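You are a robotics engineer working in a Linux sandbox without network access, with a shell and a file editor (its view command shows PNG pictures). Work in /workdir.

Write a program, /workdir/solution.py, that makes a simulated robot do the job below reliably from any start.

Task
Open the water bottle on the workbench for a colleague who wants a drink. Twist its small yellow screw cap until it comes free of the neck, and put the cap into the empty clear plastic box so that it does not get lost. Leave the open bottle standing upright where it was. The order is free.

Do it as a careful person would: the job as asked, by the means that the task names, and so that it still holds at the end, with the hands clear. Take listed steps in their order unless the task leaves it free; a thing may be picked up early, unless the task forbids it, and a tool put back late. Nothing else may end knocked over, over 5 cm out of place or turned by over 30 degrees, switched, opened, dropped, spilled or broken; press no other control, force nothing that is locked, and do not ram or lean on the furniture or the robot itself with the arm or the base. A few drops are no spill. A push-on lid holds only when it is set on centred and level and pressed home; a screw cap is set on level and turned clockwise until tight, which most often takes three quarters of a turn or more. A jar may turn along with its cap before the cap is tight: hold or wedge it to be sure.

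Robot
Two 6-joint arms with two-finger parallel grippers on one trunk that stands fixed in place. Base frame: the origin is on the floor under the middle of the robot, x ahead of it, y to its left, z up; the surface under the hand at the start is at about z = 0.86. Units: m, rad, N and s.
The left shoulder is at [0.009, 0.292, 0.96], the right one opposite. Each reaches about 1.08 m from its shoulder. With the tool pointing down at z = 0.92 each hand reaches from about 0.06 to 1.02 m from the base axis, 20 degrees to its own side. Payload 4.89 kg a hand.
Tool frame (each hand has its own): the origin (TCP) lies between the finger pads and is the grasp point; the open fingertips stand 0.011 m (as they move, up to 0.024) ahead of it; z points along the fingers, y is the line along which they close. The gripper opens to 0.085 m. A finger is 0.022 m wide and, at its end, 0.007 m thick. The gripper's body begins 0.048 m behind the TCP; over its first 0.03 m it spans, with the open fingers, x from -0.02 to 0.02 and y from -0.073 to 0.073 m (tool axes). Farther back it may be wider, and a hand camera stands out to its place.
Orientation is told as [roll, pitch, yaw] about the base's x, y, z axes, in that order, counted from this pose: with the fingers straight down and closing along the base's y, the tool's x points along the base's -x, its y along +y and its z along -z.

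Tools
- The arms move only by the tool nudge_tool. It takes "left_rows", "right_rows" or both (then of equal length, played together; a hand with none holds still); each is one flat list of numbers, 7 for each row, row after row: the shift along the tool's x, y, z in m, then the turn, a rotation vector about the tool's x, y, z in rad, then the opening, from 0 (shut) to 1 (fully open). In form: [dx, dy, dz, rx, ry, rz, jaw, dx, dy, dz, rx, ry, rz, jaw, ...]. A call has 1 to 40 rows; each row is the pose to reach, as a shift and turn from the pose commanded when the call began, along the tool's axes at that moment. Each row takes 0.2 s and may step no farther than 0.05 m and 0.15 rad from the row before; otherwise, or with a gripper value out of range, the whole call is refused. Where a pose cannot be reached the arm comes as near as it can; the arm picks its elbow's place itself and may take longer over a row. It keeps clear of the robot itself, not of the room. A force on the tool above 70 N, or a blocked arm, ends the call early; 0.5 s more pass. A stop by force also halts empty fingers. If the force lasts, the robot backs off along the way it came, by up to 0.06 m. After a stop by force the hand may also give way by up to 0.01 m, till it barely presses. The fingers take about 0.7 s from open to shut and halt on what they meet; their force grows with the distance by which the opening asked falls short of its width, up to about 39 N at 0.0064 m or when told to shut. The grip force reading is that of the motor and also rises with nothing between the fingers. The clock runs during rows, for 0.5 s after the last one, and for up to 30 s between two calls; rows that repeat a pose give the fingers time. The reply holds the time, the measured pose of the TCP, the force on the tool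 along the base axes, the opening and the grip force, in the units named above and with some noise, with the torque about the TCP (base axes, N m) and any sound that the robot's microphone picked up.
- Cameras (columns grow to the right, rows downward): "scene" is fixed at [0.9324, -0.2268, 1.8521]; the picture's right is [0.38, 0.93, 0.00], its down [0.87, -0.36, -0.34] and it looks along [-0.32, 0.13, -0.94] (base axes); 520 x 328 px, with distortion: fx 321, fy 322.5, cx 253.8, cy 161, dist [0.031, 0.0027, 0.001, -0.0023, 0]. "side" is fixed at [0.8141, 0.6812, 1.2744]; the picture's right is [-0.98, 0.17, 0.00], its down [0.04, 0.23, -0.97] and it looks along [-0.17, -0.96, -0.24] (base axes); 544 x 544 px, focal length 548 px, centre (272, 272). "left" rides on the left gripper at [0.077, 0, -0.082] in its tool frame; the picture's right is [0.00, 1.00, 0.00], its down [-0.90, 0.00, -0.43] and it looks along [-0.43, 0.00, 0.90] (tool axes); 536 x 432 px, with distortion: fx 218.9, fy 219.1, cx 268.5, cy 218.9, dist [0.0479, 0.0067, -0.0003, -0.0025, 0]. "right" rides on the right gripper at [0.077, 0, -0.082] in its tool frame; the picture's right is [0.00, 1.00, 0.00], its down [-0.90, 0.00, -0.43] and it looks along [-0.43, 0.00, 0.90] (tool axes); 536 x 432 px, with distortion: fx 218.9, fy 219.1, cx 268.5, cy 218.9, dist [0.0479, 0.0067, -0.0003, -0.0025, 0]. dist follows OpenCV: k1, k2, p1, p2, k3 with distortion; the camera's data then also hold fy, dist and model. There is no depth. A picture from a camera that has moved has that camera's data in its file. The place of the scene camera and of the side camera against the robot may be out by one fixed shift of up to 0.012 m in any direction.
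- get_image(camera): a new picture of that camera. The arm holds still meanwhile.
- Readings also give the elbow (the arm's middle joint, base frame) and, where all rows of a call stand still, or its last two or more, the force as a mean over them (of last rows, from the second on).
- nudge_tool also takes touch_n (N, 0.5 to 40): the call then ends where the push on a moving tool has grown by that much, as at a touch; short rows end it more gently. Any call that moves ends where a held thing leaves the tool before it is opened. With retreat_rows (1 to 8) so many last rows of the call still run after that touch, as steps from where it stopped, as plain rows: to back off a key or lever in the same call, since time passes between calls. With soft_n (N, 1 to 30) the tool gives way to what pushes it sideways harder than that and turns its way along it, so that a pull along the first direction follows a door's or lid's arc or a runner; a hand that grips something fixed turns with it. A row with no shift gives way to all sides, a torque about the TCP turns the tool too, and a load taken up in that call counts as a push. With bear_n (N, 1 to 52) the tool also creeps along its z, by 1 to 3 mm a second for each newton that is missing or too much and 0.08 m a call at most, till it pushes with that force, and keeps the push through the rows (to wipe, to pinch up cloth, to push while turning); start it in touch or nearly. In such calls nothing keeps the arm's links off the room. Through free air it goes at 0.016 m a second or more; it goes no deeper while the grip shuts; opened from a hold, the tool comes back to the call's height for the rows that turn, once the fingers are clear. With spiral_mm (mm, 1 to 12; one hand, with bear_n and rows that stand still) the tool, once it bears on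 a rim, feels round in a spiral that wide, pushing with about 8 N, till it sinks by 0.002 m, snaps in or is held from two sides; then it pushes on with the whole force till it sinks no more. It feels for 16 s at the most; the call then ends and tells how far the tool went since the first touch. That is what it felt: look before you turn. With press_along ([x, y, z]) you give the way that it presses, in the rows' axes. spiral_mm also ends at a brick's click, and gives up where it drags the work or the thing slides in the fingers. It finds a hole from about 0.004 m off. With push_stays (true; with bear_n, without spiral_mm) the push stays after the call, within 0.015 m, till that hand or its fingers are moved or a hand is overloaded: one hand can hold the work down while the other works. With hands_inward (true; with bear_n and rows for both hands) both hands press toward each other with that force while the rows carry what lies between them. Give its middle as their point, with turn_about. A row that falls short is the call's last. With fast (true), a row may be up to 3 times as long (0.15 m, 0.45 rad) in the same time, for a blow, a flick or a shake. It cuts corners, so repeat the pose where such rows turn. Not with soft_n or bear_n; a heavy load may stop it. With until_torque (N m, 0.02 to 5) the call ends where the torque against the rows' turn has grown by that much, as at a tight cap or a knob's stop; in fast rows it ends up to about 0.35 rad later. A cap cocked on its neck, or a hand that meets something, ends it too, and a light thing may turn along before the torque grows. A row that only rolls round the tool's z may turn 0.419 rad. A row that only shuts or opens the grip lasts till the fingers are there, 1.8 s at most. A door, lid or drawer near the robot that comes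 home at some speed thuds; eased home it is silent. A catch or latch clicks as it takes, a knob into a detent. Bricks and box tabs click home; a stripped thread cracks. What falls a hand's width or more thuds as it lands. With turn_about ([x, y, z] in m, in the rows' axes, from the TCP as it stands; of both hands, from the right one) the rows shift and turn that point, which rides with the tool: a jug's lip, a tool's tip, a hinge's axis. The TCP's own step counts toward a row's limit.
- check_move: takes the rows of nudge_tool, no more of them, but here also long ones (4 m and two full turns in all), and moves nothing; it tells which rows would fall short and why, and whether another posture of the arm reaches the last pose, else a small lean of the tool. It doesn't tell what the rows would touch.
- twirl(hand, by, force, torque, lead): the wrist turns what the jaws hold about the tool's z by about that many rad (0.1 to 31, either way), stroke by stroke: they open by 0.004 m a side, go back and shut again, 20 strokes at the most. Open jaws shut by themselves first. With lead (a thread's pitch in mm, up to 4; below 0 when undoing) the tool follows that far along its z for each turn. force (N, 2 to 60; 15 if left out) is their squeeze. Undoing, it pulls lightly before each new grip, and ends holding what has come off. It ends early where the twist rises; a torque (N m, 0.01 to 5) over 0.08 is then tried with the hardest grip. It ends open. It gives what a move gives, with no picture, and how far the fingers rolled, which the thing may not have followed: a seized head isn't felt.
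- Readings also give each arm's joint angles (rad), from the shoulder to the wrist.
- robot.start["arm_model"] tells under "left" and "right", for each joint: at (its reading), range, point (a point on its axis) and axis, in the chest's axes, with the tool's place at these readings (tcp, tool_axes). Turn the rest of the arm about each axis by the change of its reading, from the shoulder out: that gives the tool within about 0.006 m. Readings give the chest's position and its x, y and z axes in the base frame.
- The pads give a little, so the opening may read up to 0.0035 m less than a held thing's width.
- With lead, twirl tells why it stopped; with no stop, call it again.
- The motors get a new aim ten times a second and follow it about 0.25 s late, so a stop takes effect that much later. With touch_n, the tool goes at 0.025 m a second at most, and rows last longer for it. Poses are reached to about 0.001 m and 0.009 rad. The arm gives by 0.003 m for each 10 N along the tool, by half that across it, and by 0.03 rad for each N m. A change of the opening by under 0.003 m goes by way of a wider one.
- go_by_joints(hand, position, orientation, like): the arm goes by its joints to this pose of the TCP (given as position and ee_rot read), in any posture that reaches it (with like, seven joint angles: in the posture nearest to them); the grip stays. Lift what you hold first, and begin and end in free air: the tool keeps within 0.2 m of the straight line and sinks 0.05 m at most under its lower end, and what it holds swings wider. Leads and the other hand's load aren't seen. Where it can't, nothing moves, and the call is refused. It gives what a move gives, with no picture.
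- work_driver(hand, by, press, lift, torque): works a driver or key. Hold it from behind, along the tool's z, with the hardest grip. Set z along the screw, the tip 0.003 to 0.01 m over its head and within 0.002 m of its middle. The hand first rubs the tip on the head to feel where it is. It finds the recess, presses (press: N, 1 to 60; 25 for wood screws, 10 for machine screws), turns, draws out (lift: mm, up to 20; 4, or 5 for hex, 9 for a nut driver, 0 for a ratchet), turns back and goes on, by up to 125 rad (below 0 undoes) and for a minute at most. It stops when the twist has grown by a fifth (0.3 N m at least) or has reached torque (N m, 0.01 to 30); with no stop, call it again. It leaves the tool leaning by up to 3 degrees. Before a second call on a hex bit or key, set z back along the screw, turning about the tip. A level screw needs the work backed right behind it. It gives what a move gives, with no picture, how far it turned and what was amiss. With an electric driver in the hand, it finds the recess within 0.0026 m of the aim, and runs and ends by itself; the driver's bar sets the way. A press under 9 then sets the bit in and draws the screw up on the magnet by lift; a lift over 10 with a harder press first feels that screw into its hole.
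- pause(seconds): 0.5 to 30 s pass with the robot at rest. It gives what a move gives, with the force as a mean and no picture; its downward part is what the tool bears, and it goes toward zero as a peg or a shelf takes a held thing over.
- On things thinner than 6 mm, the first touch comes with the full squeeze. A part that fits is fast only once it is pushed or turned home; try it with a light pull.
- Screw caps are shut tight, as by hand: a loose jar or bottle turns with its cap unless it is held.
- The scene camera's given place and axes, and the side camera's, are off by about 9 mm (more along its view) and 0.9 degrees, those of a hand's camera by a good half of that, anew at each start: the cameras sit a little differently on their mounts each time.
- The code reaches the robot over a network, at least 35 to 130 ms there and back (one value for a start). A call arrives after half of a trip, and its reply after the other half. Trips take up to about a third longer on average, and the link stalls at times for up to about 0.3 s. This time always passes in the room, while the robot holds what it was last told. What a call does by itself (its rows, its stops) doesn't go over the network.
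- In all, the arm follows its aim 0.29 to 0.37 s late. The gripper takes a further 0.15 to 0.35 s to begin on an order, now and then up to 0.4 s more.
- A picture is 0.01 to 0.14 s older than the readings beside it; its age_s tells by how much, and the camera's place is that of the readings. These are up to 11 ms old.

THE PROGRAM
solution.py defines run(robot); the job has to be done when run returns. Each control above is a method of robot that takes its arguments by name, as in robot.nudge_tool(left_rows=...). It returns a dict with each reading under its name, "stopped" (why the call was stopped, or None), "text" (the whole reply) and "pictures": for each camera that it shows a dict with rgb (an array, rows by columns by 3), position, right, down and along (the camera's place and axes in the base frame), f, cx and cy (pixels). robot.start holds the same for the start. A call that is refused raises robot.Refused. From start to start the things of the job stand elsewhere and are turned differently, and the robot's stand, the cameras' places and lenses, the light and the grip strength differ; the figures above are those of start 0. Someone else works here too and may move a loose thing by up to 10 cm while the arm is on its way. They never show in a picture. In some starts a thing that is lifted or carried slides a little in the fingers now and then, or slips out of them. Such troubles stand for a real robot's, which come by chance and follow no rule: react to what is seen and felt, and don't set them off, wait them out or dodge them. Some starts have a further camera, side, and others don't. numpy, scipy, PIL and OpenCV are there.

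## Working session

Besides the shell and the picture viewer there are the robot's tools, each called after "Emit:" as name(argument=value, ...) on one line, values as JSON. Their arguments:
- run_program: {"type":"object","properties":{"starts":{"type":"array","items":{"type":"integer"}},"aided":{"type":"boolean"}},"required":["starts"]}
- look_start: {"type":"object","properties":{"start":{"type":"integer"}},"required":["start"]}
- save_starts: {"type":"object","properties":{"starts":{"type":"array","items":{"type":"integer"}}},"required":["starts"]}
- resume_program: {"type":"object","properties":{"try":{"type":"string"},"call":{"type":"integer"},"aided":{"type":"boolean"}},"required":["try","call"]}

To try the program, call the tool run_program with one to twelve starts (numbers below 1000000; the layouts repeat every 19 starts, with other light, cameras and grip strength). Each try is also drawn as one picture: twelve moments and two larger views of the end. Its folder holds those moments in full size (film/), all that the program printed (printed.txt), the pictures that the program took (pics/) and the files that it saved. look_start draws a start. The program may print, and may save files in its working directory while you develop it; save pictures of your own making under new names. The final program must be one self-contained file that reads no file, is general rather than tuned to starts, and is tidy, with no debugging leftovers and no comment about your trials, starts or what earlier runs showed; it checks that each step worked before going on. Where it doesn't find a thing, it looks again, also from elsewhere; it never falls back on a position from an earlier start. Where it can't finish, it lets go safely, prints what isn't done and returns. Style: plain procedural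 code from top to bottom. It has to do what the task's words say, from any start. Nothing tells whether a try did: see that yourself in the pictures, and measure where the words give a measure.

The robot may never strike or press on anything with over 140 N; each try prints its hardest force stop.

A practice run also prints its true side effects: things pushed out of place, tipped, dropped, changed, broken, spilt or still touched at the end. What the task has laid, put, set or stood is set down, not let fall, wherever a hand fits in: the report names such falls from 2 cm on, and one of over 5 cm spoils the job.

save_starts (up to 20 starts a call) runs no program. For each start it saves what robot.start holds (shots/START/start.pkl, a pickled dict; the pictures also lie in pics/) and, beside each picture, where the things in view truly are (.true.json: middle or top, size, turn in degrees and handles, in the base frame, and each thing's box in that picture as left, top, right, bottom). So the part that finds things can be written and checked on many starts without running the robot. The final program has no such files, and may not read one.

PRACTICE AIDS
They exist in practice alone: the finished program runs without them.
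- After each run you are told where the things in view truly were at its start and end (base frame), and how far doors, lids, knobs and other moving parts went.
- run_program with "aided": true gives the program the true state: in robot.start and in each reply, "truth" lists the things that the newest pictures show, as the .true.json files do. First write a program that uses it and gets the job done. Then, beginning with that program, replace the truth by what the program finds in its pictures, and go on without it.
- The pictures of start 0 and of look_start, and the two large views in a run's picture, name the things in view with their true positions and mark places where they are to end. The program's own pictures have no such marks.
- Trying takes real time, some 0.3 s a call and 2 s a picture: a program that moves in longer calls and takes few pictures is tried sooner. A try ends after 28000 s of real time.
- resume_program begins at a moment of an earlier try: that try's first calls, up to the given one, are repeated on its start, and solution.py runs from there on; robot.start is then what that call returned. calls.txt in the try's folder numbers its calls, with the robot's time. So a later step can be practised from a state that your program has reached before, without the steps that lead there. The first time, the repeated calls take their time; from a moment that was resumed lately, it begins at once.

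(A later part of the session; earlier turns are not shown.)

View /workdir/m1.png

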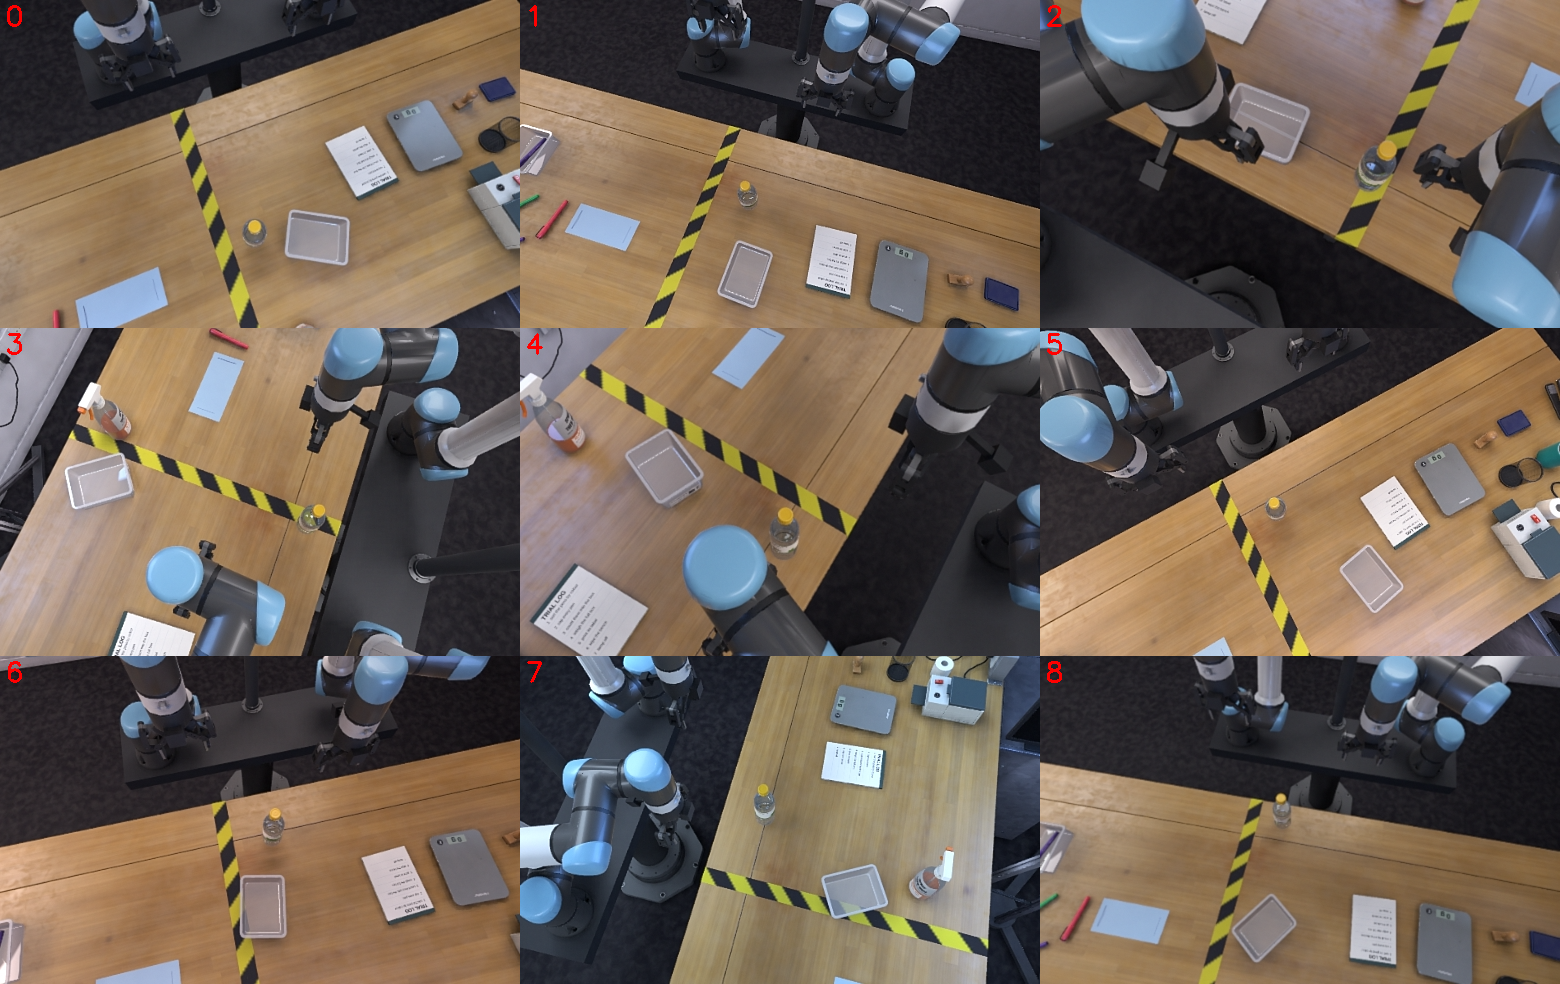

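View /workdir/m2.png

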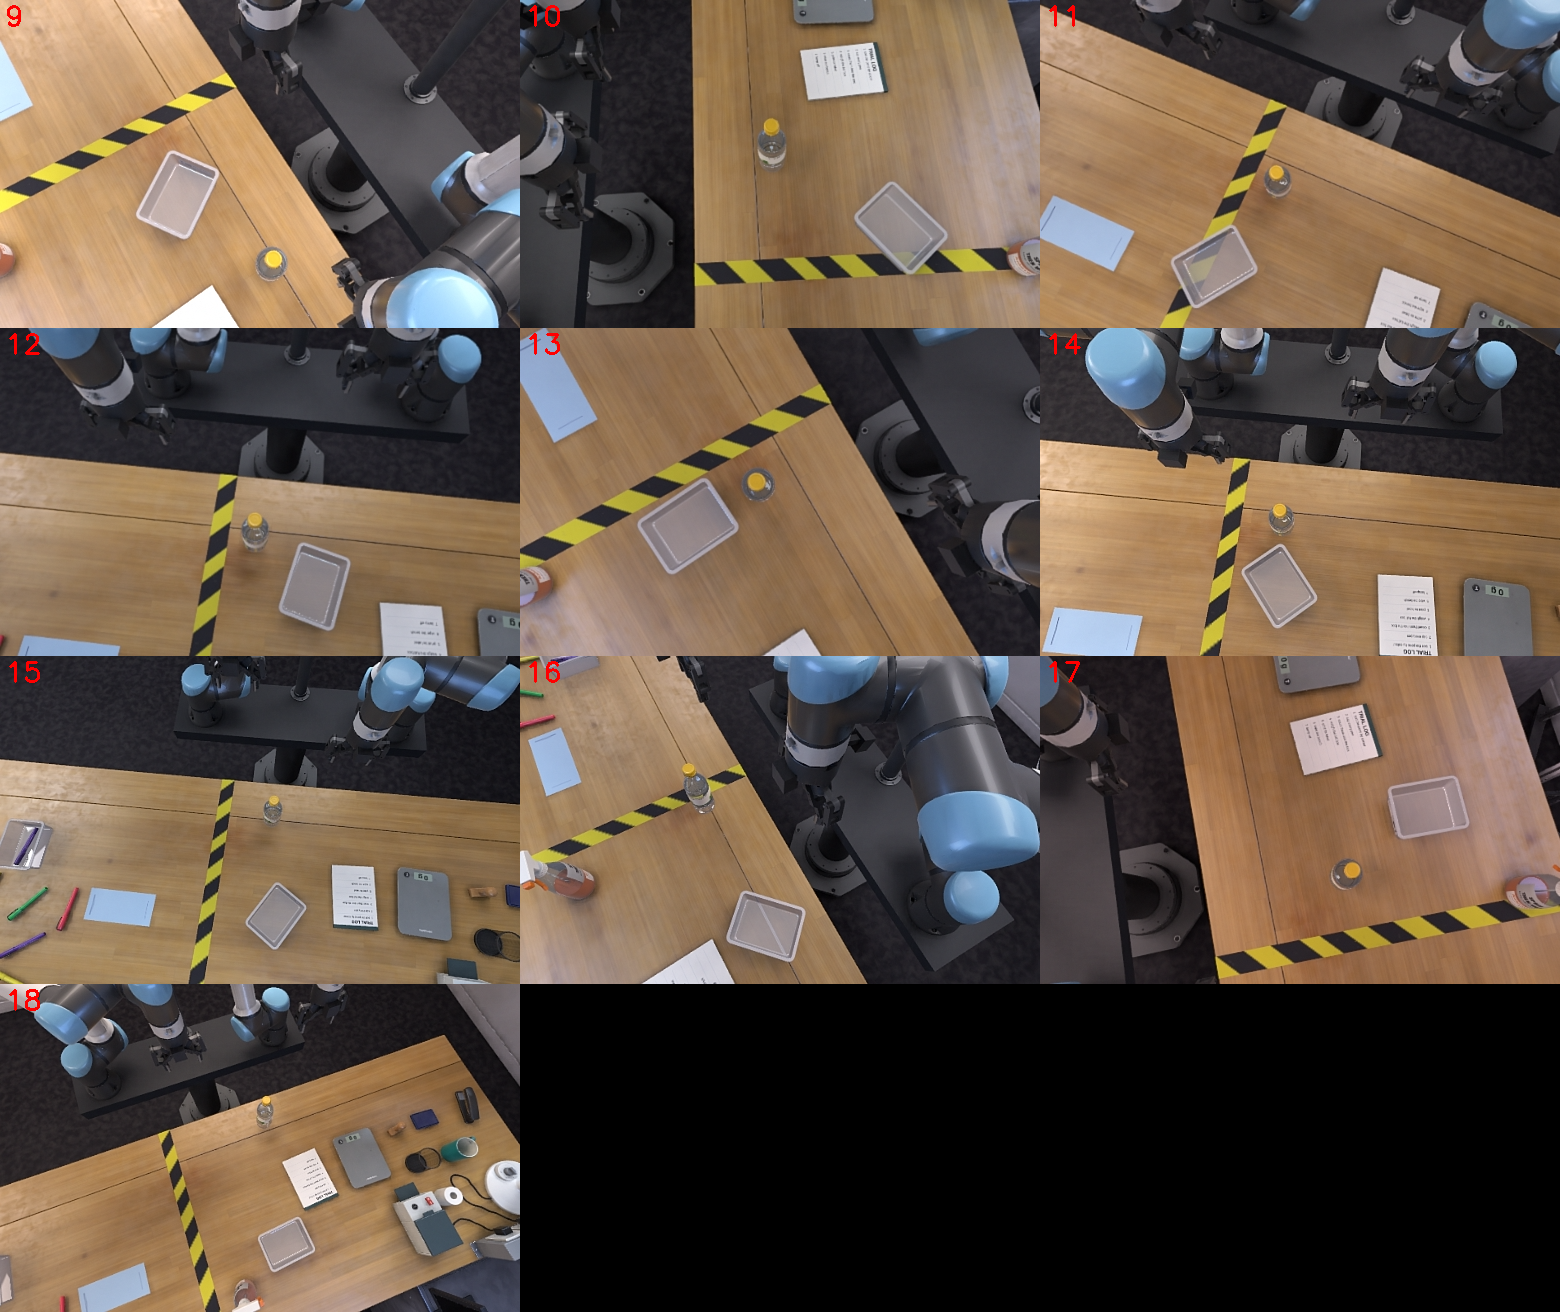

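View /workdir/m3.png

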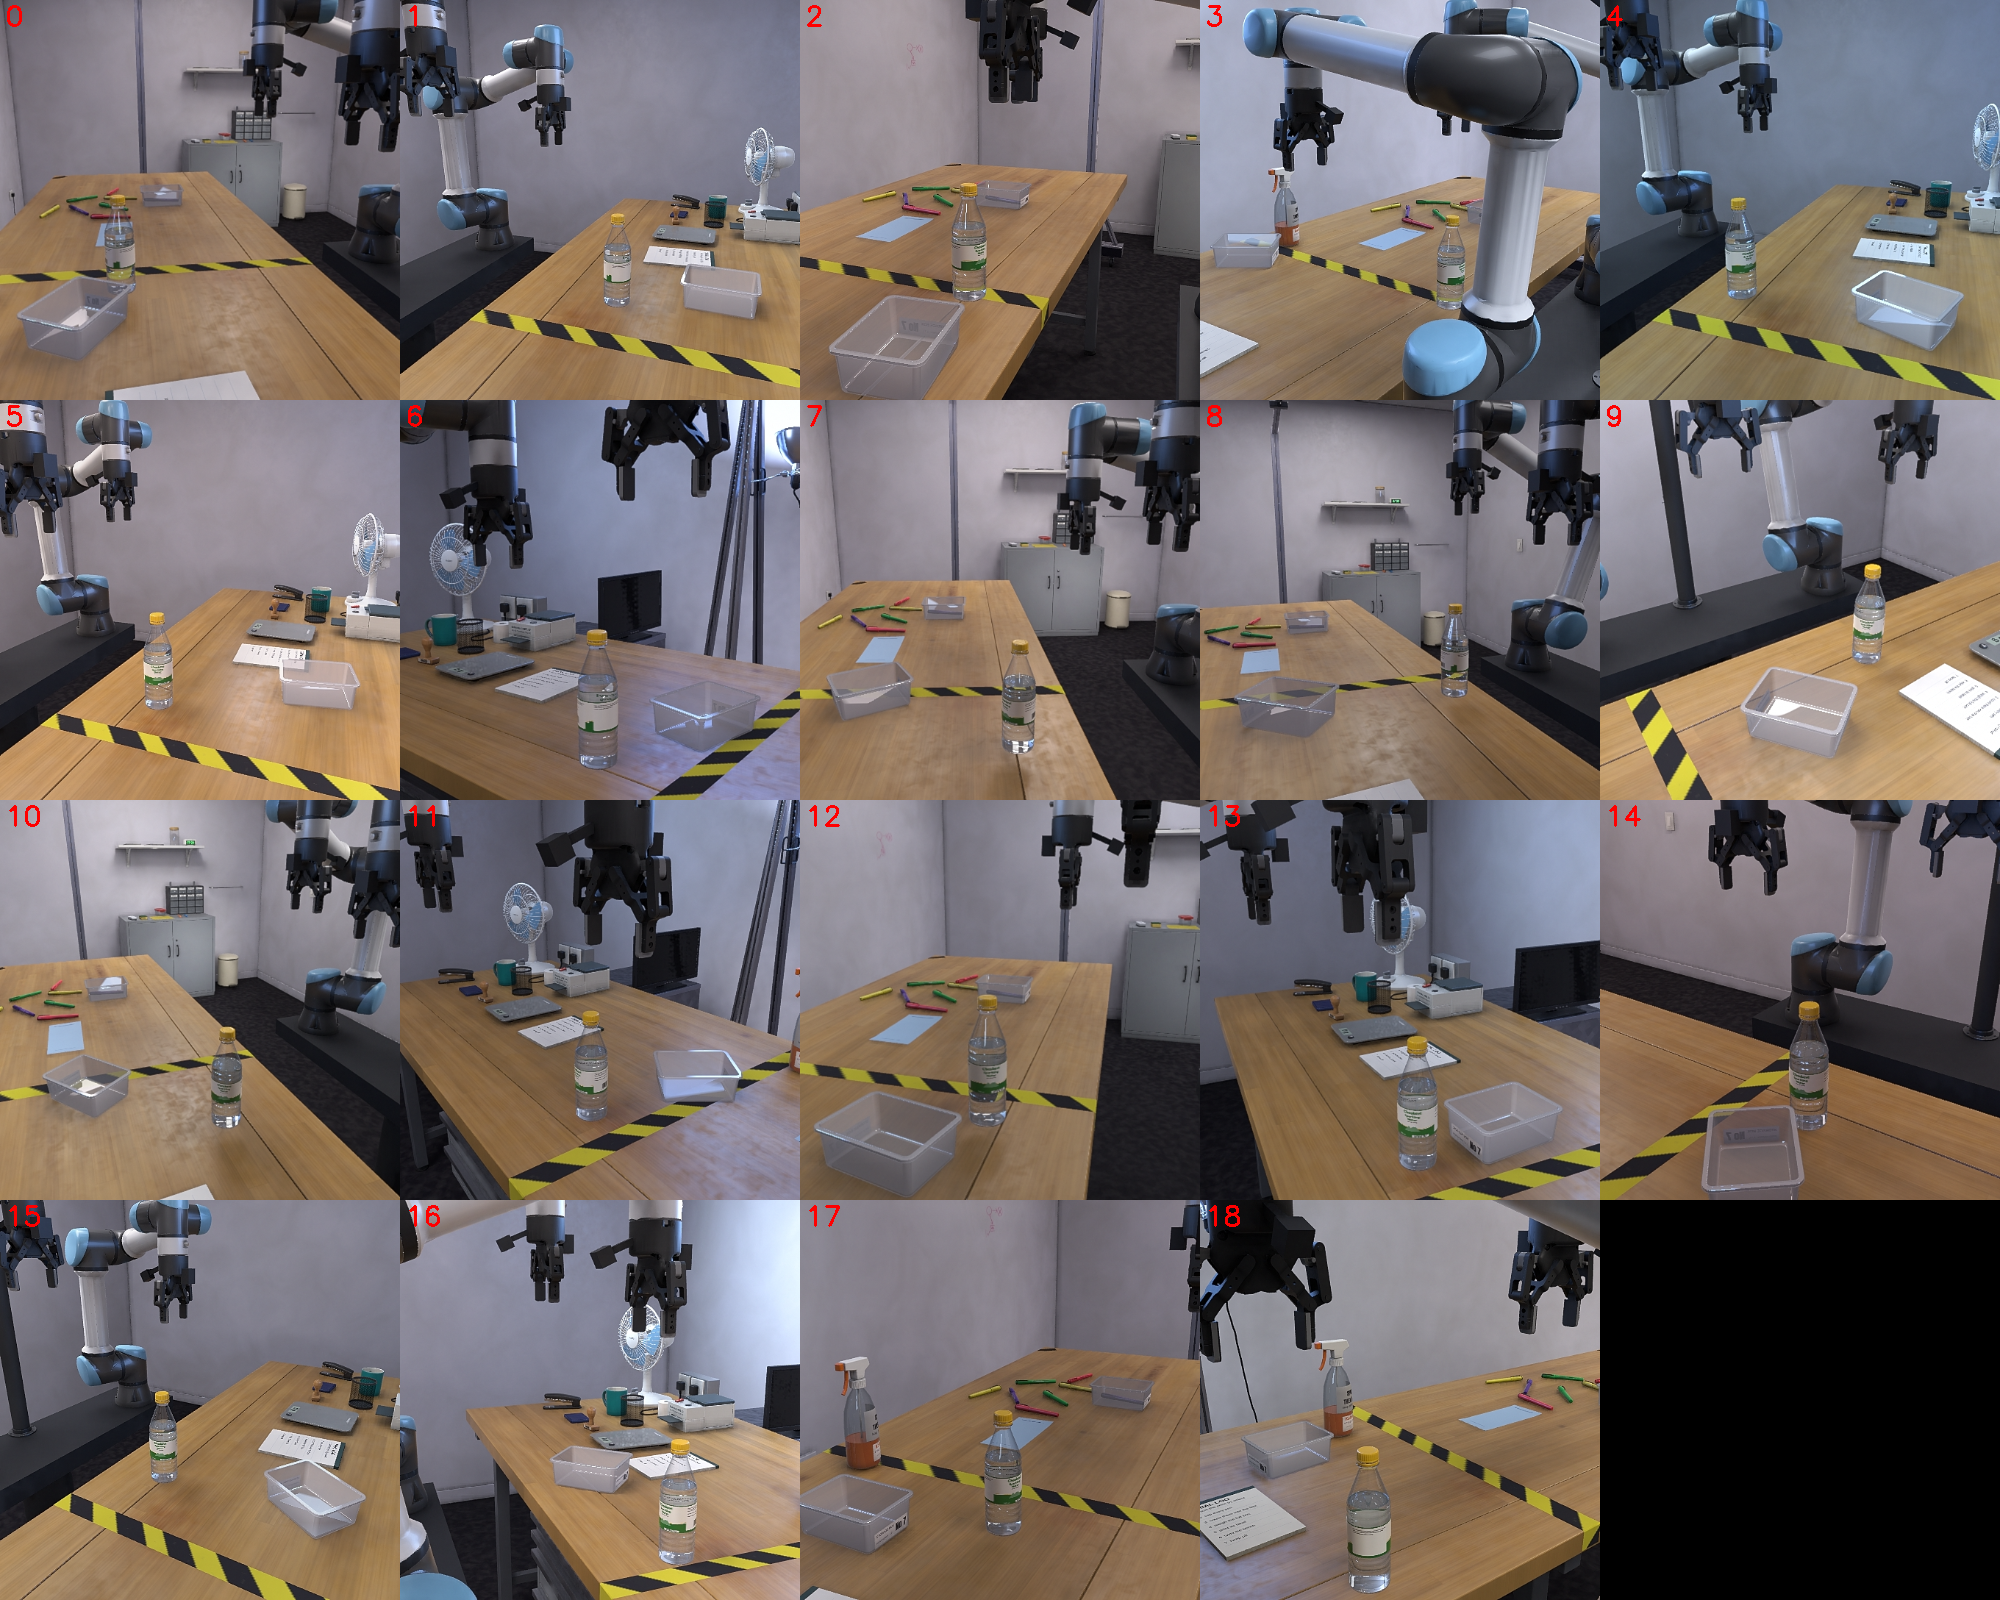

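```bash
cd /workdir; cat > util.py <<'E'
import pickle,json,numpy as np,cv2
def load(i): return pickle.load(open(f'shots/{i}/start.pkl','rb'))
def truth(i,c='scene'): return {t['name']:t for t in json.load(open(f'shots/{i}/pics/000_{c}.true.json'))['things']}
E
python3 -c "
from util import *
out=[]
for i in [18,6,13,17]:
    s=load(i);t=truth(i,'side');b=t['water bottle']['box']
    cx=(b[0]+b[2])//2;cy=(b[1]+b[3])//2
    im=cv2.getRectSubPix(s['pictures']['side']['rgb'][:,:,::-1].copy(),(90,230),(cx,cy-4))
    out.append(cv2.resize(im,None,fx=4,fy=4,interpolation=cv2.INTER_CUBIC))
cv2.imwrite('m1.png',np.hstack(out))
names={}
for i in range(19):
  for c in ['scene','left','right','side']:
    for n,t in truth(i,c).items(): names.setdefault(n,{})[i]=(t['centre'],t.get('size'))
for n,v in names.items():
  if n not in('lid','water bottle','plastic box'): print(n,v)
"
```

```text
notepad {3: ([0.6, 0.48, 0.864], [0.148, 0.21, 0.008])}
kitchen scale tare button {9: ([0.657, 0.408, 0.879], None)}
```

View /workdir/m1.png

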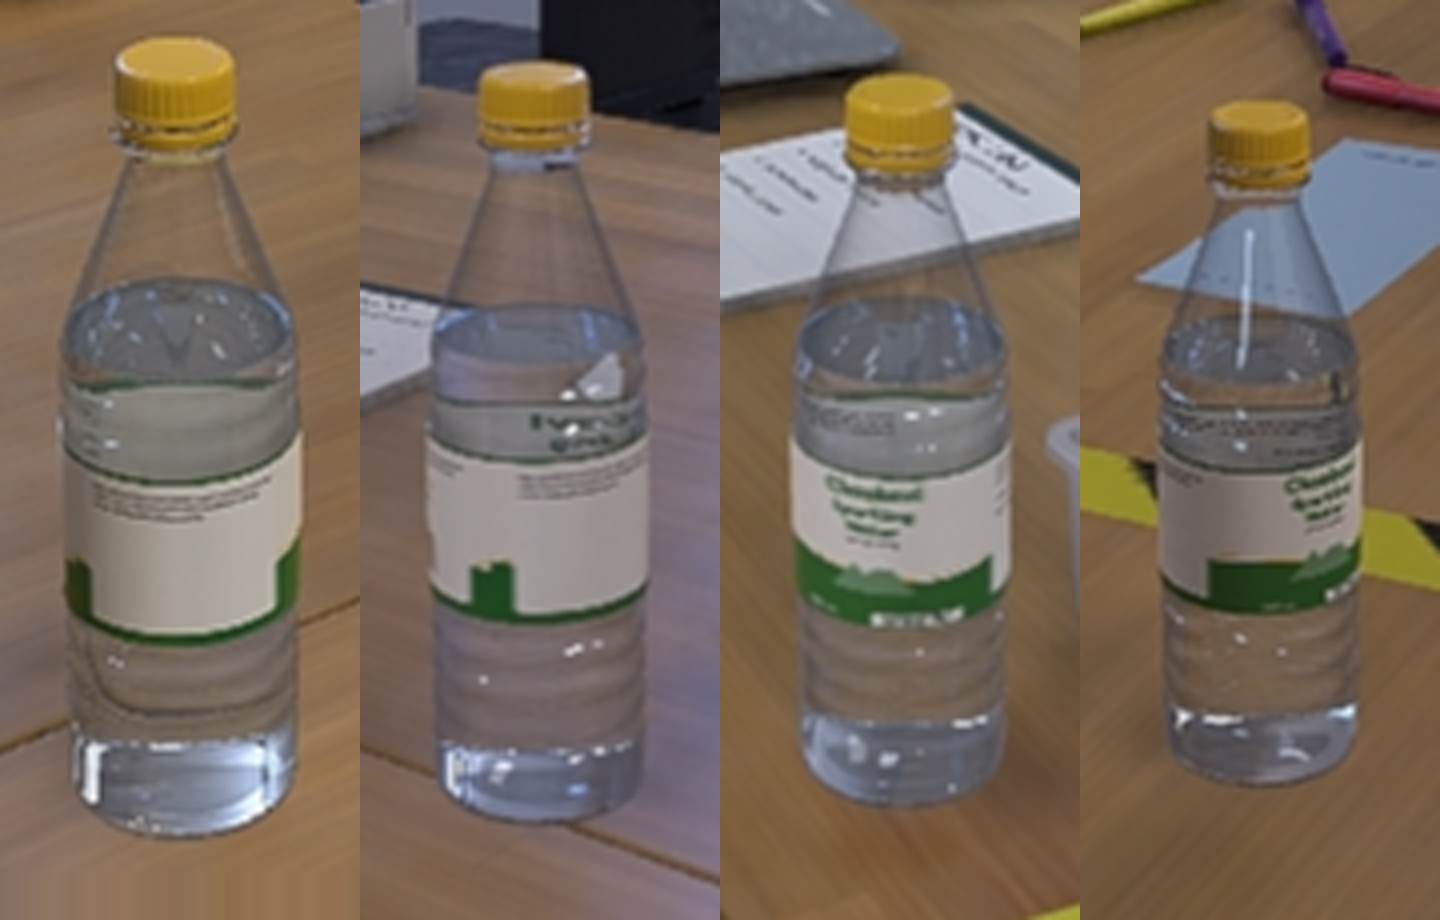

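```bash
cd /workdir; cat > kin.py <<'E'
import numpy as np
from scipy.spatial.transform import Rotation

HANDS = ("left", "right")
DOWN = np.diag([-1.0, 1.0, -1.0])

def turn(v):
    v = np.asarray(v, float)
    a = np.sqrt(v @ v)
    if a < 1e-9:
        return np.eye(3)
    x, y, z = v / a
    k = np.array([[0, -z, y], [z, 0, -x], [-y, x, 0]])
    return np.eye(3) + np.sin(a) * k + (1 - np.cos(a)) * k @ k

def heading(a):
    return np.array([np.cos(a), np.sin(a)])

def axes_of(pose):
    """pose: x, y, z, lean x, lean y, yaw"""
    return turn([pose[4], -pose[3], 0]) @ turn([0, 0, pose[5]]) @ DOWN

def arm_sizes(start, hand):
    m = start["arm_model"][hand]
    chest = np.array(start["chest position"])
    p = np.array(m["point"]) + chest
    n = np.array(m["axis"][1])
    tcp = np.array(m["tcp"]) + chest
    z = np.array(m["tool_axes"])[:, 2]
    a5 = np.array(m["axis"][5])
    link = (p[6] - p[5]) @ a5
    centre = p[5] + link * a5
    flat = lambda v: np.linalg.norm(v - (v @ n) * n)
    return dict(base=p[0], upper=flat(p[3] - p[1]), fore=flat(p[4] - p[3]), link=abs(link),
                tool=np.linalg.norm(tcp - centre), side=(centre - p[0]) @ n, shoulder=(p[1] - p[0]) @ n)
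E
python3 -c "
from util import *
from kin import *
for i in [0,1,2,3]:
  s=load(i)
  for h in HANDS: print(arm_sizes(s,h))
"
```

```text
{'base': array([0.06  , 0.4201, 0.96  ]), 'upper': np.float64(0.42501513257825296), 'fore': np.float64(0.3919757772963014), 'link': np.float64(0.09994140000000001), 'tool': np.float64(0.2420000010121609), 'side': np.float64(-0.13401804), 'shoulder': np.float64(-0.13797203999999996)}
{'base': array([ 0.06  , -0.4199,  0.96  ]), 'upper': np.float64(0.4249477713612566), 'fore': np.float64(0.39207933860270106), 'link': np.float64(0.10001906999999999), 'tool': np.float64(0.2421000003900425), 'side': np.float64(0.1340046), 'shoulder': np.float64(0.13802724000000002)}
{'base': array([0.0598, 0.42  , 0.9601]), 'upper': np.float64(0.4249652106262674), 'fore': np.float64(0.3920140119216207), 'link': np.float64(0.10001203999999998), 'tool': np.float64(0.24214004076950052), 'side': np.float64(-0.13402348), 'shoulder': np.float64(-0.13799843999999997)}
{'base': array([ 0.0598, -0.42  ,  0.9601]), 'upper': np.float64(0.4250166298698505), 'fore': np.float64(0.39198697620094597), 'link': np.float64(0.10003731000000003), 'tool': np.float64(0.2420604378795289), 'side': np.float64(0.13395896999999998), 'shoulder': np.float64(0.13801343999999996)}
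{'base': array([0.0599, 0.42  , 0.9601]), 'upper': np.float64(0.42502946417402165), 'fore': np.float64(0.39205669223842654), 'link': np.float64(0.10005684000000002), 'tool': np.float64(0.24201000905172518), 'side': np.float64(-0.13400692), 'shoulder': np.float64(-0.13799877)}
{'base': array([ 0.0599, -0.42  ,  0.9601]), 'upper': np.float64(0.42504671770564284), 'fore': np.float64(0.3920237999981429), 'link': np.float64(0.09995696999999998), 'tool': np.float64(0.24210999605124334), 'side': np.float64(0.13398785000000002), 'shoulder': np.float64(0.13799216999999997)}
{'base': array([0.06, 0.42, 0.96]), 'upper': np.float64(0.4249979678950925), 'fore': np.float64(0.3920241250463241), 'link': np.float64(0.09996272000000002), 'tool': np.float64(0.24199000626791228), 'side': np.float64(-0.13398721), 'shoulder': np.float64(-0.13804861)}
{'base': array([ 0.06, -0.42,  0.96]), 'upper': np.float64(0.4250015330145953), 'fore': np.float64(0.39202013959075493), 'link': np.float64(0.10001757), 'tool': np.float64(0.2421000000833789), 'side': np.float64(0.13397162999999998), 'shoulder': np.float64(0.13799440999999998)}
```

```bash
cd /workdir; cat >> util.py <<'E'
def project(p,P):
    P=np.asarray(P,float)-p['position']
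    R=np.array([p['right'],p['down'],p['along']])
    c=P@R.T
    x=c[...,0]/c[...,2];y=c[...,1]/c[...,2]
    k1,k2,p1,p2,k3=p.get('dist',np.zeros(5))
    r=x*x+y*y;g=1+r*(k1+r*(k2+r*k3))
    return np.stack([(x*g+2*p1*x*y+p2*(r+2*x*x))*p['f']+p['cx'],(y*g+p1*(r+2*y*y)+2*p2*x*y)*p.get('fy',p['f'])+p['cy']],-1)
def rect(p,z,x0,x1,y0,y1,st):
    X,Y=np.meshgrid(np.arange(x1,x0,-st),np.arange(y1,y0,-st),indexing='ij')
    uv=project(p,np.stack([X,Y,X*0+z],-1)).astype(np.float32)
    return cv2.remap(p['rgb'][:,:,::-1].copy(),uv[...,0],uv[...,1],cv2.INTER_LINEAR)
E
python3 -c "
from util import *
ims=[]
for i in range(19):
    s=load(i)
    im=rect(s['pictures']['right'],0.86,0.1,1.3,-1.0,0.8,0.005)
    for x in np.arange(0.2,1.3,0.2): cv2.line(im,(0,int((1.3-x)/0.005)),(8,int((1.3-x)/0.005)),(0,255,0))
    cv2.line(im,(160,230),(160,240),(0,255,0))
    cv2.putText(im,str(i),(5,25),0,0.9,(0,0,255),2);ims.append(im)
ims.append(ims[0]*0)
cv2.imwrite('m1.png',np.vstack([np.hstack(ims[i:i+5]) for i in range(0,20,5)]))
"
```

```text
(no output)
```

View /workdir/m1.png

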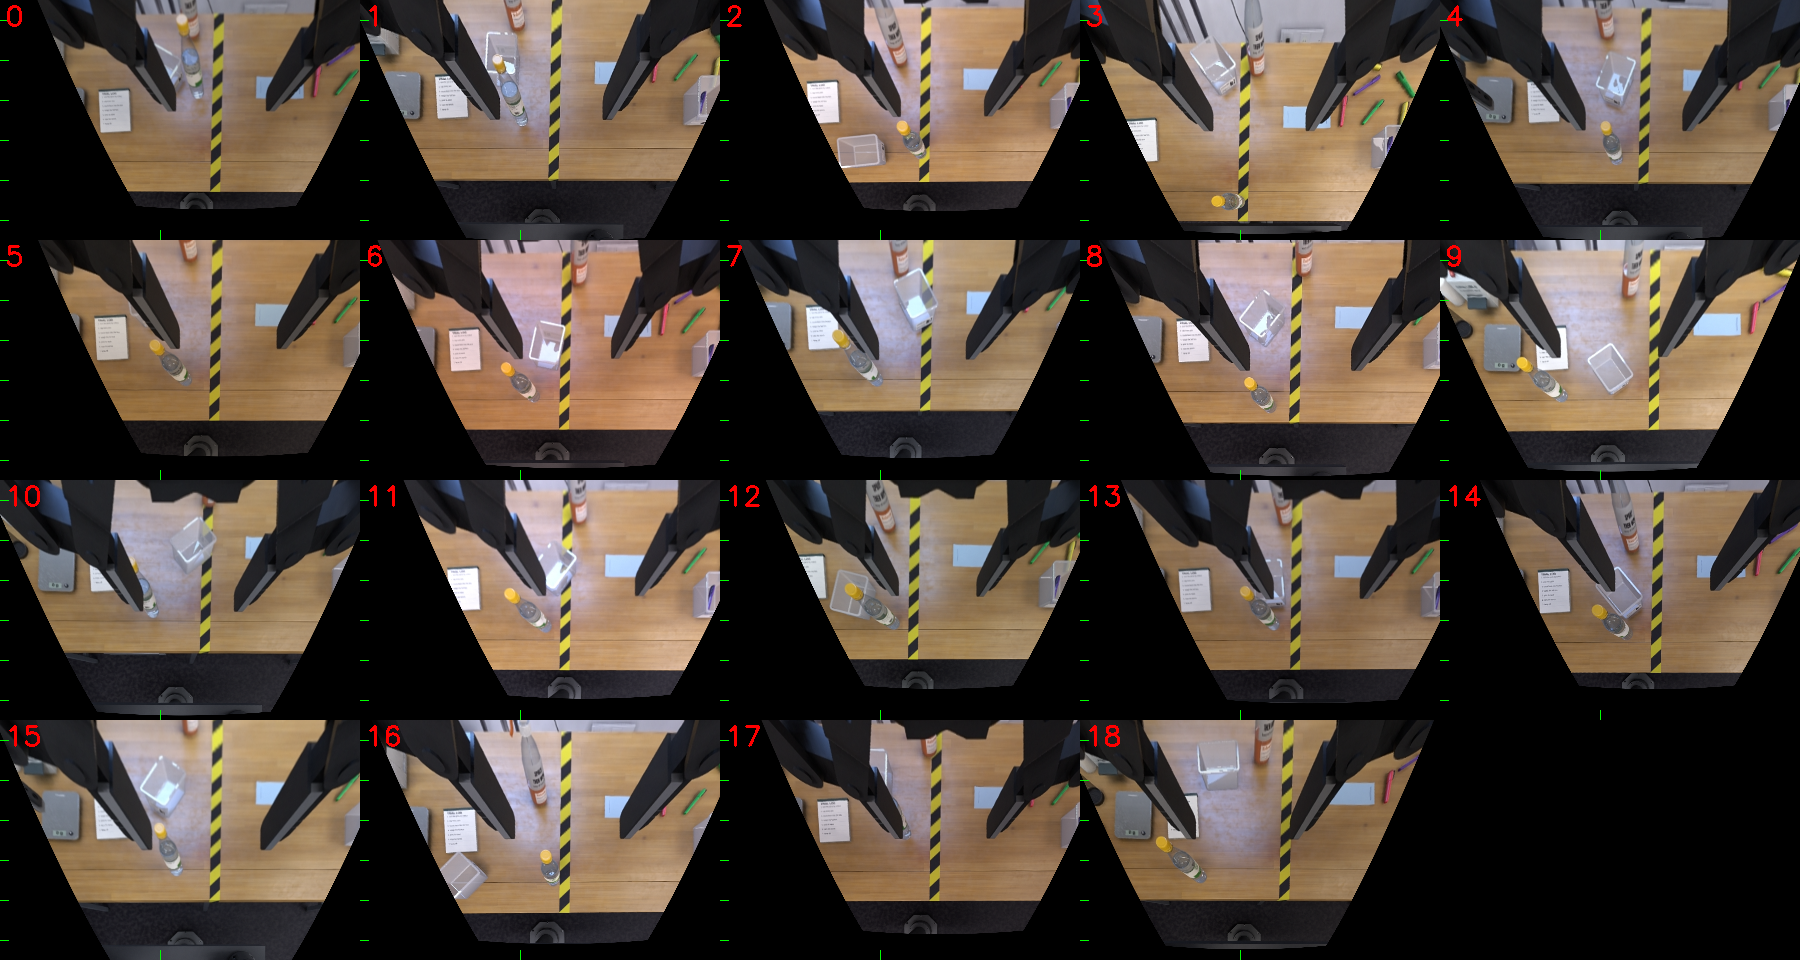

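```bash
cd /workdir; cat >> kin.py <<'E'


def arm_shape(arm, pose):
    """Balls (x, y, z, radius) that fill the arm at this pose, and how easy the pose is (below 0: out of reach)."""
    R = axes_of(pose)
    tcp, z = pose[:3], R[:, 2]
    centre = tcp - arm["tool"] * z
    v = centre - arm["base"]
    out = np.hypot(v[0], v[1])
    swing = np.arctan2(v[1], v[0]) - np.arcsin(np.clip(arm["side"] / out, -1, 1))
    ahead, n = np.append(heading(swing), 0), np.append(heading(swing + np.pi / 2), 0)
    link = np.cross(z, n)
    bend = np.linalg.norm(link)
    link /= bend
    wrist2 = centre - arm["link"] * link
    wrist1 = wrist2 - arm["side"] * n
    a, h = (wrist1 - arm["base"]) @ ahead, (wrist1 - arm["base"])[2]
    span = np.hypot(a, h)
    up = np.arctan2(h, a) + np.arccos(np.clip((span ** 2 + arm["upper"] ** 2 - arm["fore"] ** 2) / (2 * span * arm["upper"]), -1, 1))
    elbow = arm["base"] + arm["upper"] * (np.cos(up) * ahead + [0, 0, np.sin(up)])
    roll = np.arctan2(R[:, 1] @ link, -R[:, 0] @ link)
    ease = min(arm["upper"] + arm["fore"] - 0.012 - span, a - 0.2, 0.2 * (bend - 0.35), 0.1 * (2.8 - abs(roll)))
    off = arm["shoulder"] * n
    rods = [(arm["base"], arm["base"] + off, 0.07, 2), (arm["base"] + off, elbow + off, 0.06, 6), (elbow, wrist1, 0.052, 8),
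            (wrist1, wrist2, 0.052, 3), (wrist2, centre, 0.052, 3), (centre, tcp - 0.09 * z, 0.045, 4),
            (tcp + R @ [0.077, 0, -0.082], tcp + R @ [0.05, 0, -0.1], 0.028, 2),
            (tcp + R @ [0, 0.055, -0.06], tcp + R @ [0, 0.045, 0], 0.02, 3),
            (tcp + R @ [0, -0.055, -0.06], tcp + R @ [0, -0.045, 0], 0.02, 3)]
    balls = np.vstack([np.column_stack([np.linspace(p, q, k), np.full(k, r)]) for p, q, r, k in rods])
    return balls, ease, roll


def gap_between(a, b):
    return (np.linalg.norm(a[:, None, :3] - b[None, :, :3], axis=2) - a[:, None, 3] - b[None, :, 3]).min()


def gap_to_box(balls, box, table):
    c, s = heading(box[2])
    d = balls[:, :2] - box[:2]
    local = np.column_stack([abs(d @ [c, s]) - 0.066, abs(d @ [-s, c]) - 0.087, balls[:, 2] - table - 0.066])
    return (np.linalg.norm(np.maximum(local, 0), axis=1) - balls[:, 3]).min()

HOLD_LEAN = np.radians(65)
def hold_pose(cap, bearing, back=0.0):
    pose = np.array([cap[0], cap[1], cap[2] - 0.106, *(HOLD_LEAN * heading(bearing)), bearing])
    pose[:3] -= back * axes_of(pose)[:, 2]
    return pose

def other(h): return HANDS[1 - HANDS.index(h)]

def plan_hold(arms, holder, cap, box, table):
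    twister = other(holder)
    yaw = np.arctan2(*(cap - arms[twister]["base"])[1::-1])
    top, ease_top, _ = arm_shape(arms[twister], np.array([*cap, 0, 0, yaw]))
    _, ease_up, _ = arm_shape(arms[twister], np.array([*(cap+[0,0,0.08]), 0, 0, yaw]))
    top = np.vstack([top[:-8], [*(cap + [0, 0, 0.09]), 0.075]])
    natural = np.arctan2(*(cap - arms[holder]["base"])[1::-1])
    res = []
    for bearing in natural + np.radians(np.arange(-100, 101, 10)):
        terms = []
        for back in (0, 0.09):
            balls, ease, _ = arm_shape(arms[holder], hold_pose(cap, bearing, back))
            terms.append([ease, gap_between(balls[:-8], top), gap_to_box(balls, box, table), (balls[8:, 2] - balls[8:, 3]).min() - table,
                          gap_between(balls[16:], balls[:8])])
        t = np.min(terms, 0)
        res.append((np.minimum(t, 0.05).min(), np.degrees(bearing), t))
    return res, min(ease_top,ease_up)
E
python3 -c "
from util import *
from kin import *
np.set_printoptions(precision=3,suppress=True,linewidth=200)
for i in range(19):
  s=load(i);t=truth(i)
  arms={h:arm_sizes(s,h) for h in HANDS}
  cap=np.array(t['lid']['centre'])+[0,0,0.006];box=np.array(t['plastic box']['centre'][:2]+[np.radians(t['plastic box']['yaw'])])
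  for h in HANDS:
    res,e=plan_hold(arms,h,cap,box,0.86)
    good=[int(r[1]) for r in res if r[0]>0.02]
    lean=None
    a=arms[other(h)];d=box[:2]-a['base'][:2];b=np.arctan2(d[1],d[0])
    for L in range(0,70,5):
      if min(arm_shape(a,np.array([box[0],box[1],z,*(np.radians(L)*heading(b)),b]))[1] for z in (0.885,1.0))>0: lean=L;break
    print(i,'holder',h,'top ease %.3f'%e,'boxlean',lean,good)
"
```

```text
0 holder left top ease -0.026 boxlean 20 [-47, -37, -27, -17, -7, 2]
0 holder right top ease -0.174 boxlean 25 [-42, -32, -22, -12, -2, 7, 17, 27, 37, 47, 57, 97]
1 holder left top ease 0.032 boxlean 30 [-124, -114, -74, -64, -54, -44, -34, -24, -14, -4, 5, 15, 25]
1 holder right top ease 0.022 boxlean 15 [-26, -16, -6, 3, 13, 23, 33, 43, 53, 63, 73, 113, 123]
2 holder left top ease 0.130 boxlean 0 [-131, -21, -11, -1, 8]
2 holder right top ease 0.001 boxlean 0 [-35, -25, -15, -5, 84, 94]
3 holder left top ease 0.130 boxlean 30 [-130, -120, -20, -10, 0]
3 holder right top ease 0.130 boxlean 10 [0, 10, 20, 120, 130]
4 holder left top ease 0.130 boxlean 5 [-137, -127, -117, -87, -77, -67, -57, -47, -37, -27, -17, -7, 2, 12]
4 holder right top ease 0.090 boxlean 20 [-23, -13, -3, 6, 16, 66, 106, 116]
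5 holder left top ease 0.130 boxlean 30 [-135, -125, -85, -75, -65, -55, -45, -35, -25, -15, -5, 4, 14]
5 holder right top ease 0.016 boxlean 25 [-31, -21, -11, -1, 8, 18, 28, 38, 48, 58, 98, 108]
6 holder left top ease 0.130 boxlean 0 [-136, -126, -116, -76, -66, -56, -46, -36, -26, -16, -6, 3, 13]
6 holder right top ease 0.100 boxlean 5 [-22, -12, -2, 7, 17, 67, 107, 117]
7 holder left top ease 0.079 boxlean 10 [-126, -116, -106, -76, -66, -56, -46, -36, -26, -16, -6, 3, 13, 23]
7 holder right top ease 0.099 boxlean 45 [-20, -10, 0, 9, 19, 29, 39, 49, 59, 69, 79, 109, 119, 129]
8 holder left top ease 0.130 boxlean 0 [-143, -133, -123, -93, -83, -73, -63, -53, -43, -33, -23, -13, -3, 6]
8 holder right top ease 0.070 boxlean 25 [-26, -16, -6, 93, 103]
9 holder left top ease 0.023 boxlean 0 [-97, -87, 12, 22, 32]
9 holder right top ease 0.130 boxlean 0 [-7, 2, 12, 22, 32, 42, 52, 62, 72, 82, 92, 142]
10 holder left top ease 0.035 boxlean 10 [-122, -112, -102, -72, -62, -52, -42, -32, -22, -12, -2, 7, 17, 27]
10 holder right top ease 0.077 boxlean 40 [-21, -11, -1, 8, 18, 28, 38, 48, 58, 68, 78, 118, 128]
11 holder left top ease 0.130 boxlean 0 [-137, -127, -87, -77, -67, -57, -47, -37, -27, -17, -7, 2, 12]
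11 holder right top ease 0.038 boxlean 25 [-29, -19, -9, 0, 10, 20, 60, 100, 110]
12 holder left top ease 0.130 boxlean 0 [-63, -53, -43, -33, -23, -13, -3, 6, 16]
12 holder right top ease 0.061 boxlean 0 [-26, -16, -6, 3, 13, 23, 33, 43, 53, 63, 103, 113]
13 holder left top ease 0.130 boxlean 0 [-88, -78, -68, -58, -48, -38, -28, -18, -8, 1, 11]
13 holder right top ease 0.007 boxlean 10 [-33, -23, -13, -3, 6, 56, 96, 106]
14 holder left top ease 0.130 boxlean 0 [-128, -88, -78, -68, -58, -48, -38, -28, -18, -8, 1, 11]
14 holder right top ease 0.052 boxlean 0 [-28, -18, -8, 1, 11, 101, 111]
15 holder left top ease 0.130 boxlean 10 [-135, -125, -115, -85, -75, -65, -55, -45, -35, -25, -15, -5, 4, 14]
15 holder right top ease 0.073 boxlean 20 [-25, -15, -5, 4, 14, 24, 54, 64, 104, 114]
16 holder left top ease 0.130 boxlean 0 [-142, -132, -92, -52, -42, -32, -22, -12, -2, 7]
16 holder right top ease 0.042 boxlean 0 [-30, -20, -10, 89, 99]
17 holder left top ease 0.040 boxlean 35 [-88, -78, -68, -58, -48, -38, -28, -18, -8, 1, 11, 21]
17 holder right top ease -0.069 boxlean 35 [-36, -26, -16, -6, 3, 13, 23, 33, 43, 53, 63, 103, 113]
18 holder left top ease 0.022 boxlean 55 [-96, -86, 13, 23, 33]
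18 holder right top ease 0.130 boxlean 30 [-6, 3, 13, 23, 33, 43, 53, 63, 73, 83, 93, 133, 143]
```

```bash
cd /workdir; cat > motion.py <<'E'


def measured(now, hand):
    return np.array(now[hand + "_position"]), Rotation.from_euler("xyz", now[hand + "_ee_rot"]).as_matrix() @ DOWN


def pose_of(now, arm, hand):
    p, R = measured(now, hand)
    z = R[:, 2]
    flat = np.hypot(z[0], z[1])
    lean = z[:2] / max(flat, 1e-9) * np.arctan2(flat, -z[2])
    rest = turn([lean[1], -lean[0], 0]).T @ R @ DOWN
    natural = np.arctan2(*(p - arm["base"])[1::-1])
    yaw = natural + (np.arctan2(rest[1, 0], rest[0, 0]) - natural + np.pi) % (2 * np.pi) - np.pi
    return np.array([*p, *lean, yaw])


def move(robot, st, hand, goals, jaw=None, step=0.035, settle=1, **opts):
    if jaw is not None: st["jaw"][hand] = jaw
    at = pose_of(st["now"], st["arms"][hand], hand)
    way = []
    for goal in goals:
        d = goal - at
        n = int(np.ceil(max(np.linalg.norm(d[:3]) / step, (np.linalg.norm(d[3:5]) + abs(d[5])) / 0.13, 1)))
        way += list(np.linspace(at, goal, n + 1)[1:])
        at = goal
    way += [at] * settle
    for k in range(0, len(way), 40):
        p, R = measured(st["now"], hand)
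        rows = [[*(R.T @ (w[:3] - p)), *Rotation.from_matrix(R.T @ axes_of(w)).as_rotvec(), st["jaw"][hand] / 0.085] for w in way[k:k + 40]]
        st["now"] = robot.nudge_tool(**{hand + "_rows": [float(v) for r in rows for v in r]}, **opts)
        if st["now"]["stopped"]:
            break
    return st["now"]
E
cat > exp1.py <<'E'

def show(tag, r, h):
    print("==", tag, r["t"], r["stopped"], list(r.get("pictures",{})))
    for h in HANDS: print("   ", h, [r[h+k] for k in ("_position","_ee_rot","_force","_torque","_opening","_gripper_force")])
    print("   ", [l for l in r["text"].split("\n") if not l.startswith(("left_","right_","chest","t:"))], [(t["name"],t["centre"],t.get("yaw"),t.get("tilt")) for t in r.get("truth",[])])

def run(robot):
    s = robot.start
    st = dict(now=s, arms={h: arm_sizes(s, h) for h in HANDS}, jaw={h: 0.085 for h in HANDS})
    T = {t["name"]: t for t in s["truth"]}
    cap = np.array([*T["lid"]["centre"][:2], T["lid"]["foot_top_z"][1]])
    box = np.array([*T["plastic box"]["centre"][:2], np.radians(T["plastic box"]["yaw"])])
    tw, ho = "right", "left"
    bearing = np.radians(-45)
    def go(tag, h, goals, **k):
        r = move(robot, st, h, [np.array(g, float) for g in goals], **k); show(tag, r, h); return r
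    def pic(c):
        r = robot.get_image(camera=c); show("pic " + c, r, None); return r
    yaw = np.arctan2(*(cap - st["arms"][tw]["base"])[1::-1])
    go("away", ho, [[0.4,0.3,1.25,0,0,0]])
    for dy in (0, 1.57, -1.57):
        go("hover", tw, [[cap[0], cap[1], cap[2] + 0.06, 0, 0, yaw + dy]]); pic(tw)
    go("hover", tw, [[cap[0], cap[1], cap[2] + 0.06, 0, 0, yaw]])
    pre = hold_pose(cap, bearing, 0.1)
    go("pre", ho, [pre + [0, 0, 0.1, 0, 0, 0], pre]); pic(ho)
    go("in", ho, [hold_pose(cap, bearing, 0.004)], step=0.015); pic(ho); pic("side")
    st["now"] = robot.nudge_tool(**{ho + "_rows": [0,0,0,0,0,0,0.069/0.085]}); show("close1", st["now"], ho)
    st["now"] = robot.nudge_tool(**{ho + "_rows": [0,0,0,0,0,0,0.05/0.085]}); show("close2", st["now"], ho)
    st["jaw"][ho] = 0.05
    pic(tw)
    go("shut", tw, [[cap[0], cap[1], cap[2] + 0.035, 0, 0, yaw]], jaw=0.0, settle=5); pic(tw)
    r = go("touch", tw, [[cap[0], cap[1], cap[2] + 0.015, 0, 0, yaw]], step=0.002, touch_n=3); pic("side")
    z = r[tw + "_position"][2]
    go("up", tw, [[cap[0], cap[1], z + 0.01, 0, 0, yaw]])
    go("open", tw, [[cap[0], cap[1], z + 0.01, 0, 0, yaw]], jaw=0.046, settle=4)
    go("down", tw, [[cap[0], cap[1], z - 0.012, 0, 0, yaw]], step=0.005, touch_n=5); pic("side"); pic(tw)
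    st["now"] = robot.nudge_tool(**{tw + "_rows": [0,0,0,0,0,0,0.02/0.085]}); show("grip", st["now"], ho); pic("side"); pic(tw)
    for k in range(3):
        r = robot.twirl(hand=tw, by=-6.0, force=40, torque=2.0, lead=-3.0); st["now"] = r; show("twirl", r, tw); pic("side"); pic(tw)
        if "come" in r["text"] or "came" in r["text"]: break
E
cat kin.py motion.py exp1.py > solution.py
```

```text
(no output)
```

Emit:
run_program(starts=[6], aided=true)

```text
start 6: the program crashed; ended at 5 s after 3 calls; force stops 0; side effects: none; picture: runs/002_start6/film.png
truly, at the start (base frame, m): water bottle middle [0.516, -0.065, 0.966], turned 104.0 degrees; lid middle [0.516, -0.065, 1.07], turned 104.0 degrees; plastic box middle [0.728, -0.147, 0.893], turned 78.0 degrees
truly, at the end (base frame, m): water bottle middle [0.516, -0.065, 0.966], turned 104.0 degrees; lid middle [0.516, -0.065, 1.07], turned 104.0 degrees; plastic box middle [0.728, -0.147, 0.893], turned 78.0 degrees
== away 2.3 None []
    left [[0.3995, 0.299, 1.2481], [-0.002, -0.002, -0.002], [-0.3, 0.3, 0.5], [-0.03, 0.04, -0.01], 0.0848, 0.0]
    right [[0.4017, -0.2514, 1.2787], [0.0, -0.002, 0.0], [-0.3, -0.4, -0.1], [-0.02, 0.01, 0.04], 0.0851, 0.1]
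    ["left joints allow a turn about the tool's z of: [2.967, -2.967]"] [('water bottle', [0.516, -0.065, 0.966], 104.0, 0), ('lid', [0.516, -0.065, 1.07], 104.0, 0), ('plastic box', [0.728, -0.147, 0.893], 78.0, 0)]
== hover 4.9 None []
    left [[0.3995, 0.2989, 1.2481], [0.0, -0.002, -0.002], [0.9, 0.8, 0.0], [0.01, 0.0, -0.04], 0.0848, 0.1]
    right [[0.5152, -0.0637, 1.1354], [0.003, 0.004, 0.663], [-0.4, 0.0, 1.2], [0.02, 0.03, 0.01], 0.0851, 0.2]
    ["right joints allow a turn about the tool's z of: [3.142, -2.793]"] [('water bottle', [0.516, -0.065, 0.966], 104.0, 0), ('lid', [0.516, -0.065, 1.07], 104.0, 0), ('plastic box', [0.728, -0.147, 0.893], 78.0, 0)]
Traceback (most recent call last):
  File "solution.py", line 158, in run
    go("hover", tw, [[cap[0], cap[1], cap[2] + 0.06, 0, 0, yaw + dy]]); pic(tw)
                                                                        ~~~^^^^
  File "solution.py", line 154, in pic
    r = robot.get_image(camera=c); show("pic " + c, r, None); return r
                                   ~~~~^^^^^^^^^^^^^^^^^^^^^
  File "solution.py", line 139, in show
    print("==", tag, r["t"], r["stopped"], list(r.get("pictures",{})))
                     ~^^^^^
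KeyError: 't'
```

```bash
cd /workdir; python3 - <<'E'
s=open('exp1.py').read()
s=s.replace('''r = robot.get_image(camera=c); show("pic " + c, r, None); return r''','''r = robot.get_image(camera=c); print("pic", c, list(r) if c=="left" else "", r["text"][:100] if c=="left" else "", [(t["name"],t["centre"],t.get("yaw"),t.get("tilt")) for t in r.get("truth",[]) if t["name"]!="plastic box"]); return r''')
s=s.replace('''for h in HANDS: print("   ", h,''','''for h in (HANDS if tag in ("twirl","grip") else [h]): print("   ", h,''')
s=s.replace('''"chest","t:"))], [(t["name"],t["centre"],t.get("yaw"),t.get("tilt")) for t in r.get("truth",[])])''','''"chest","t:")) and "joints allow" not in l])''')
open('exp1.py','w').write(s)
E
cat kin.py motion.py exp1.py > solution.py
```

```text
(no output)
```

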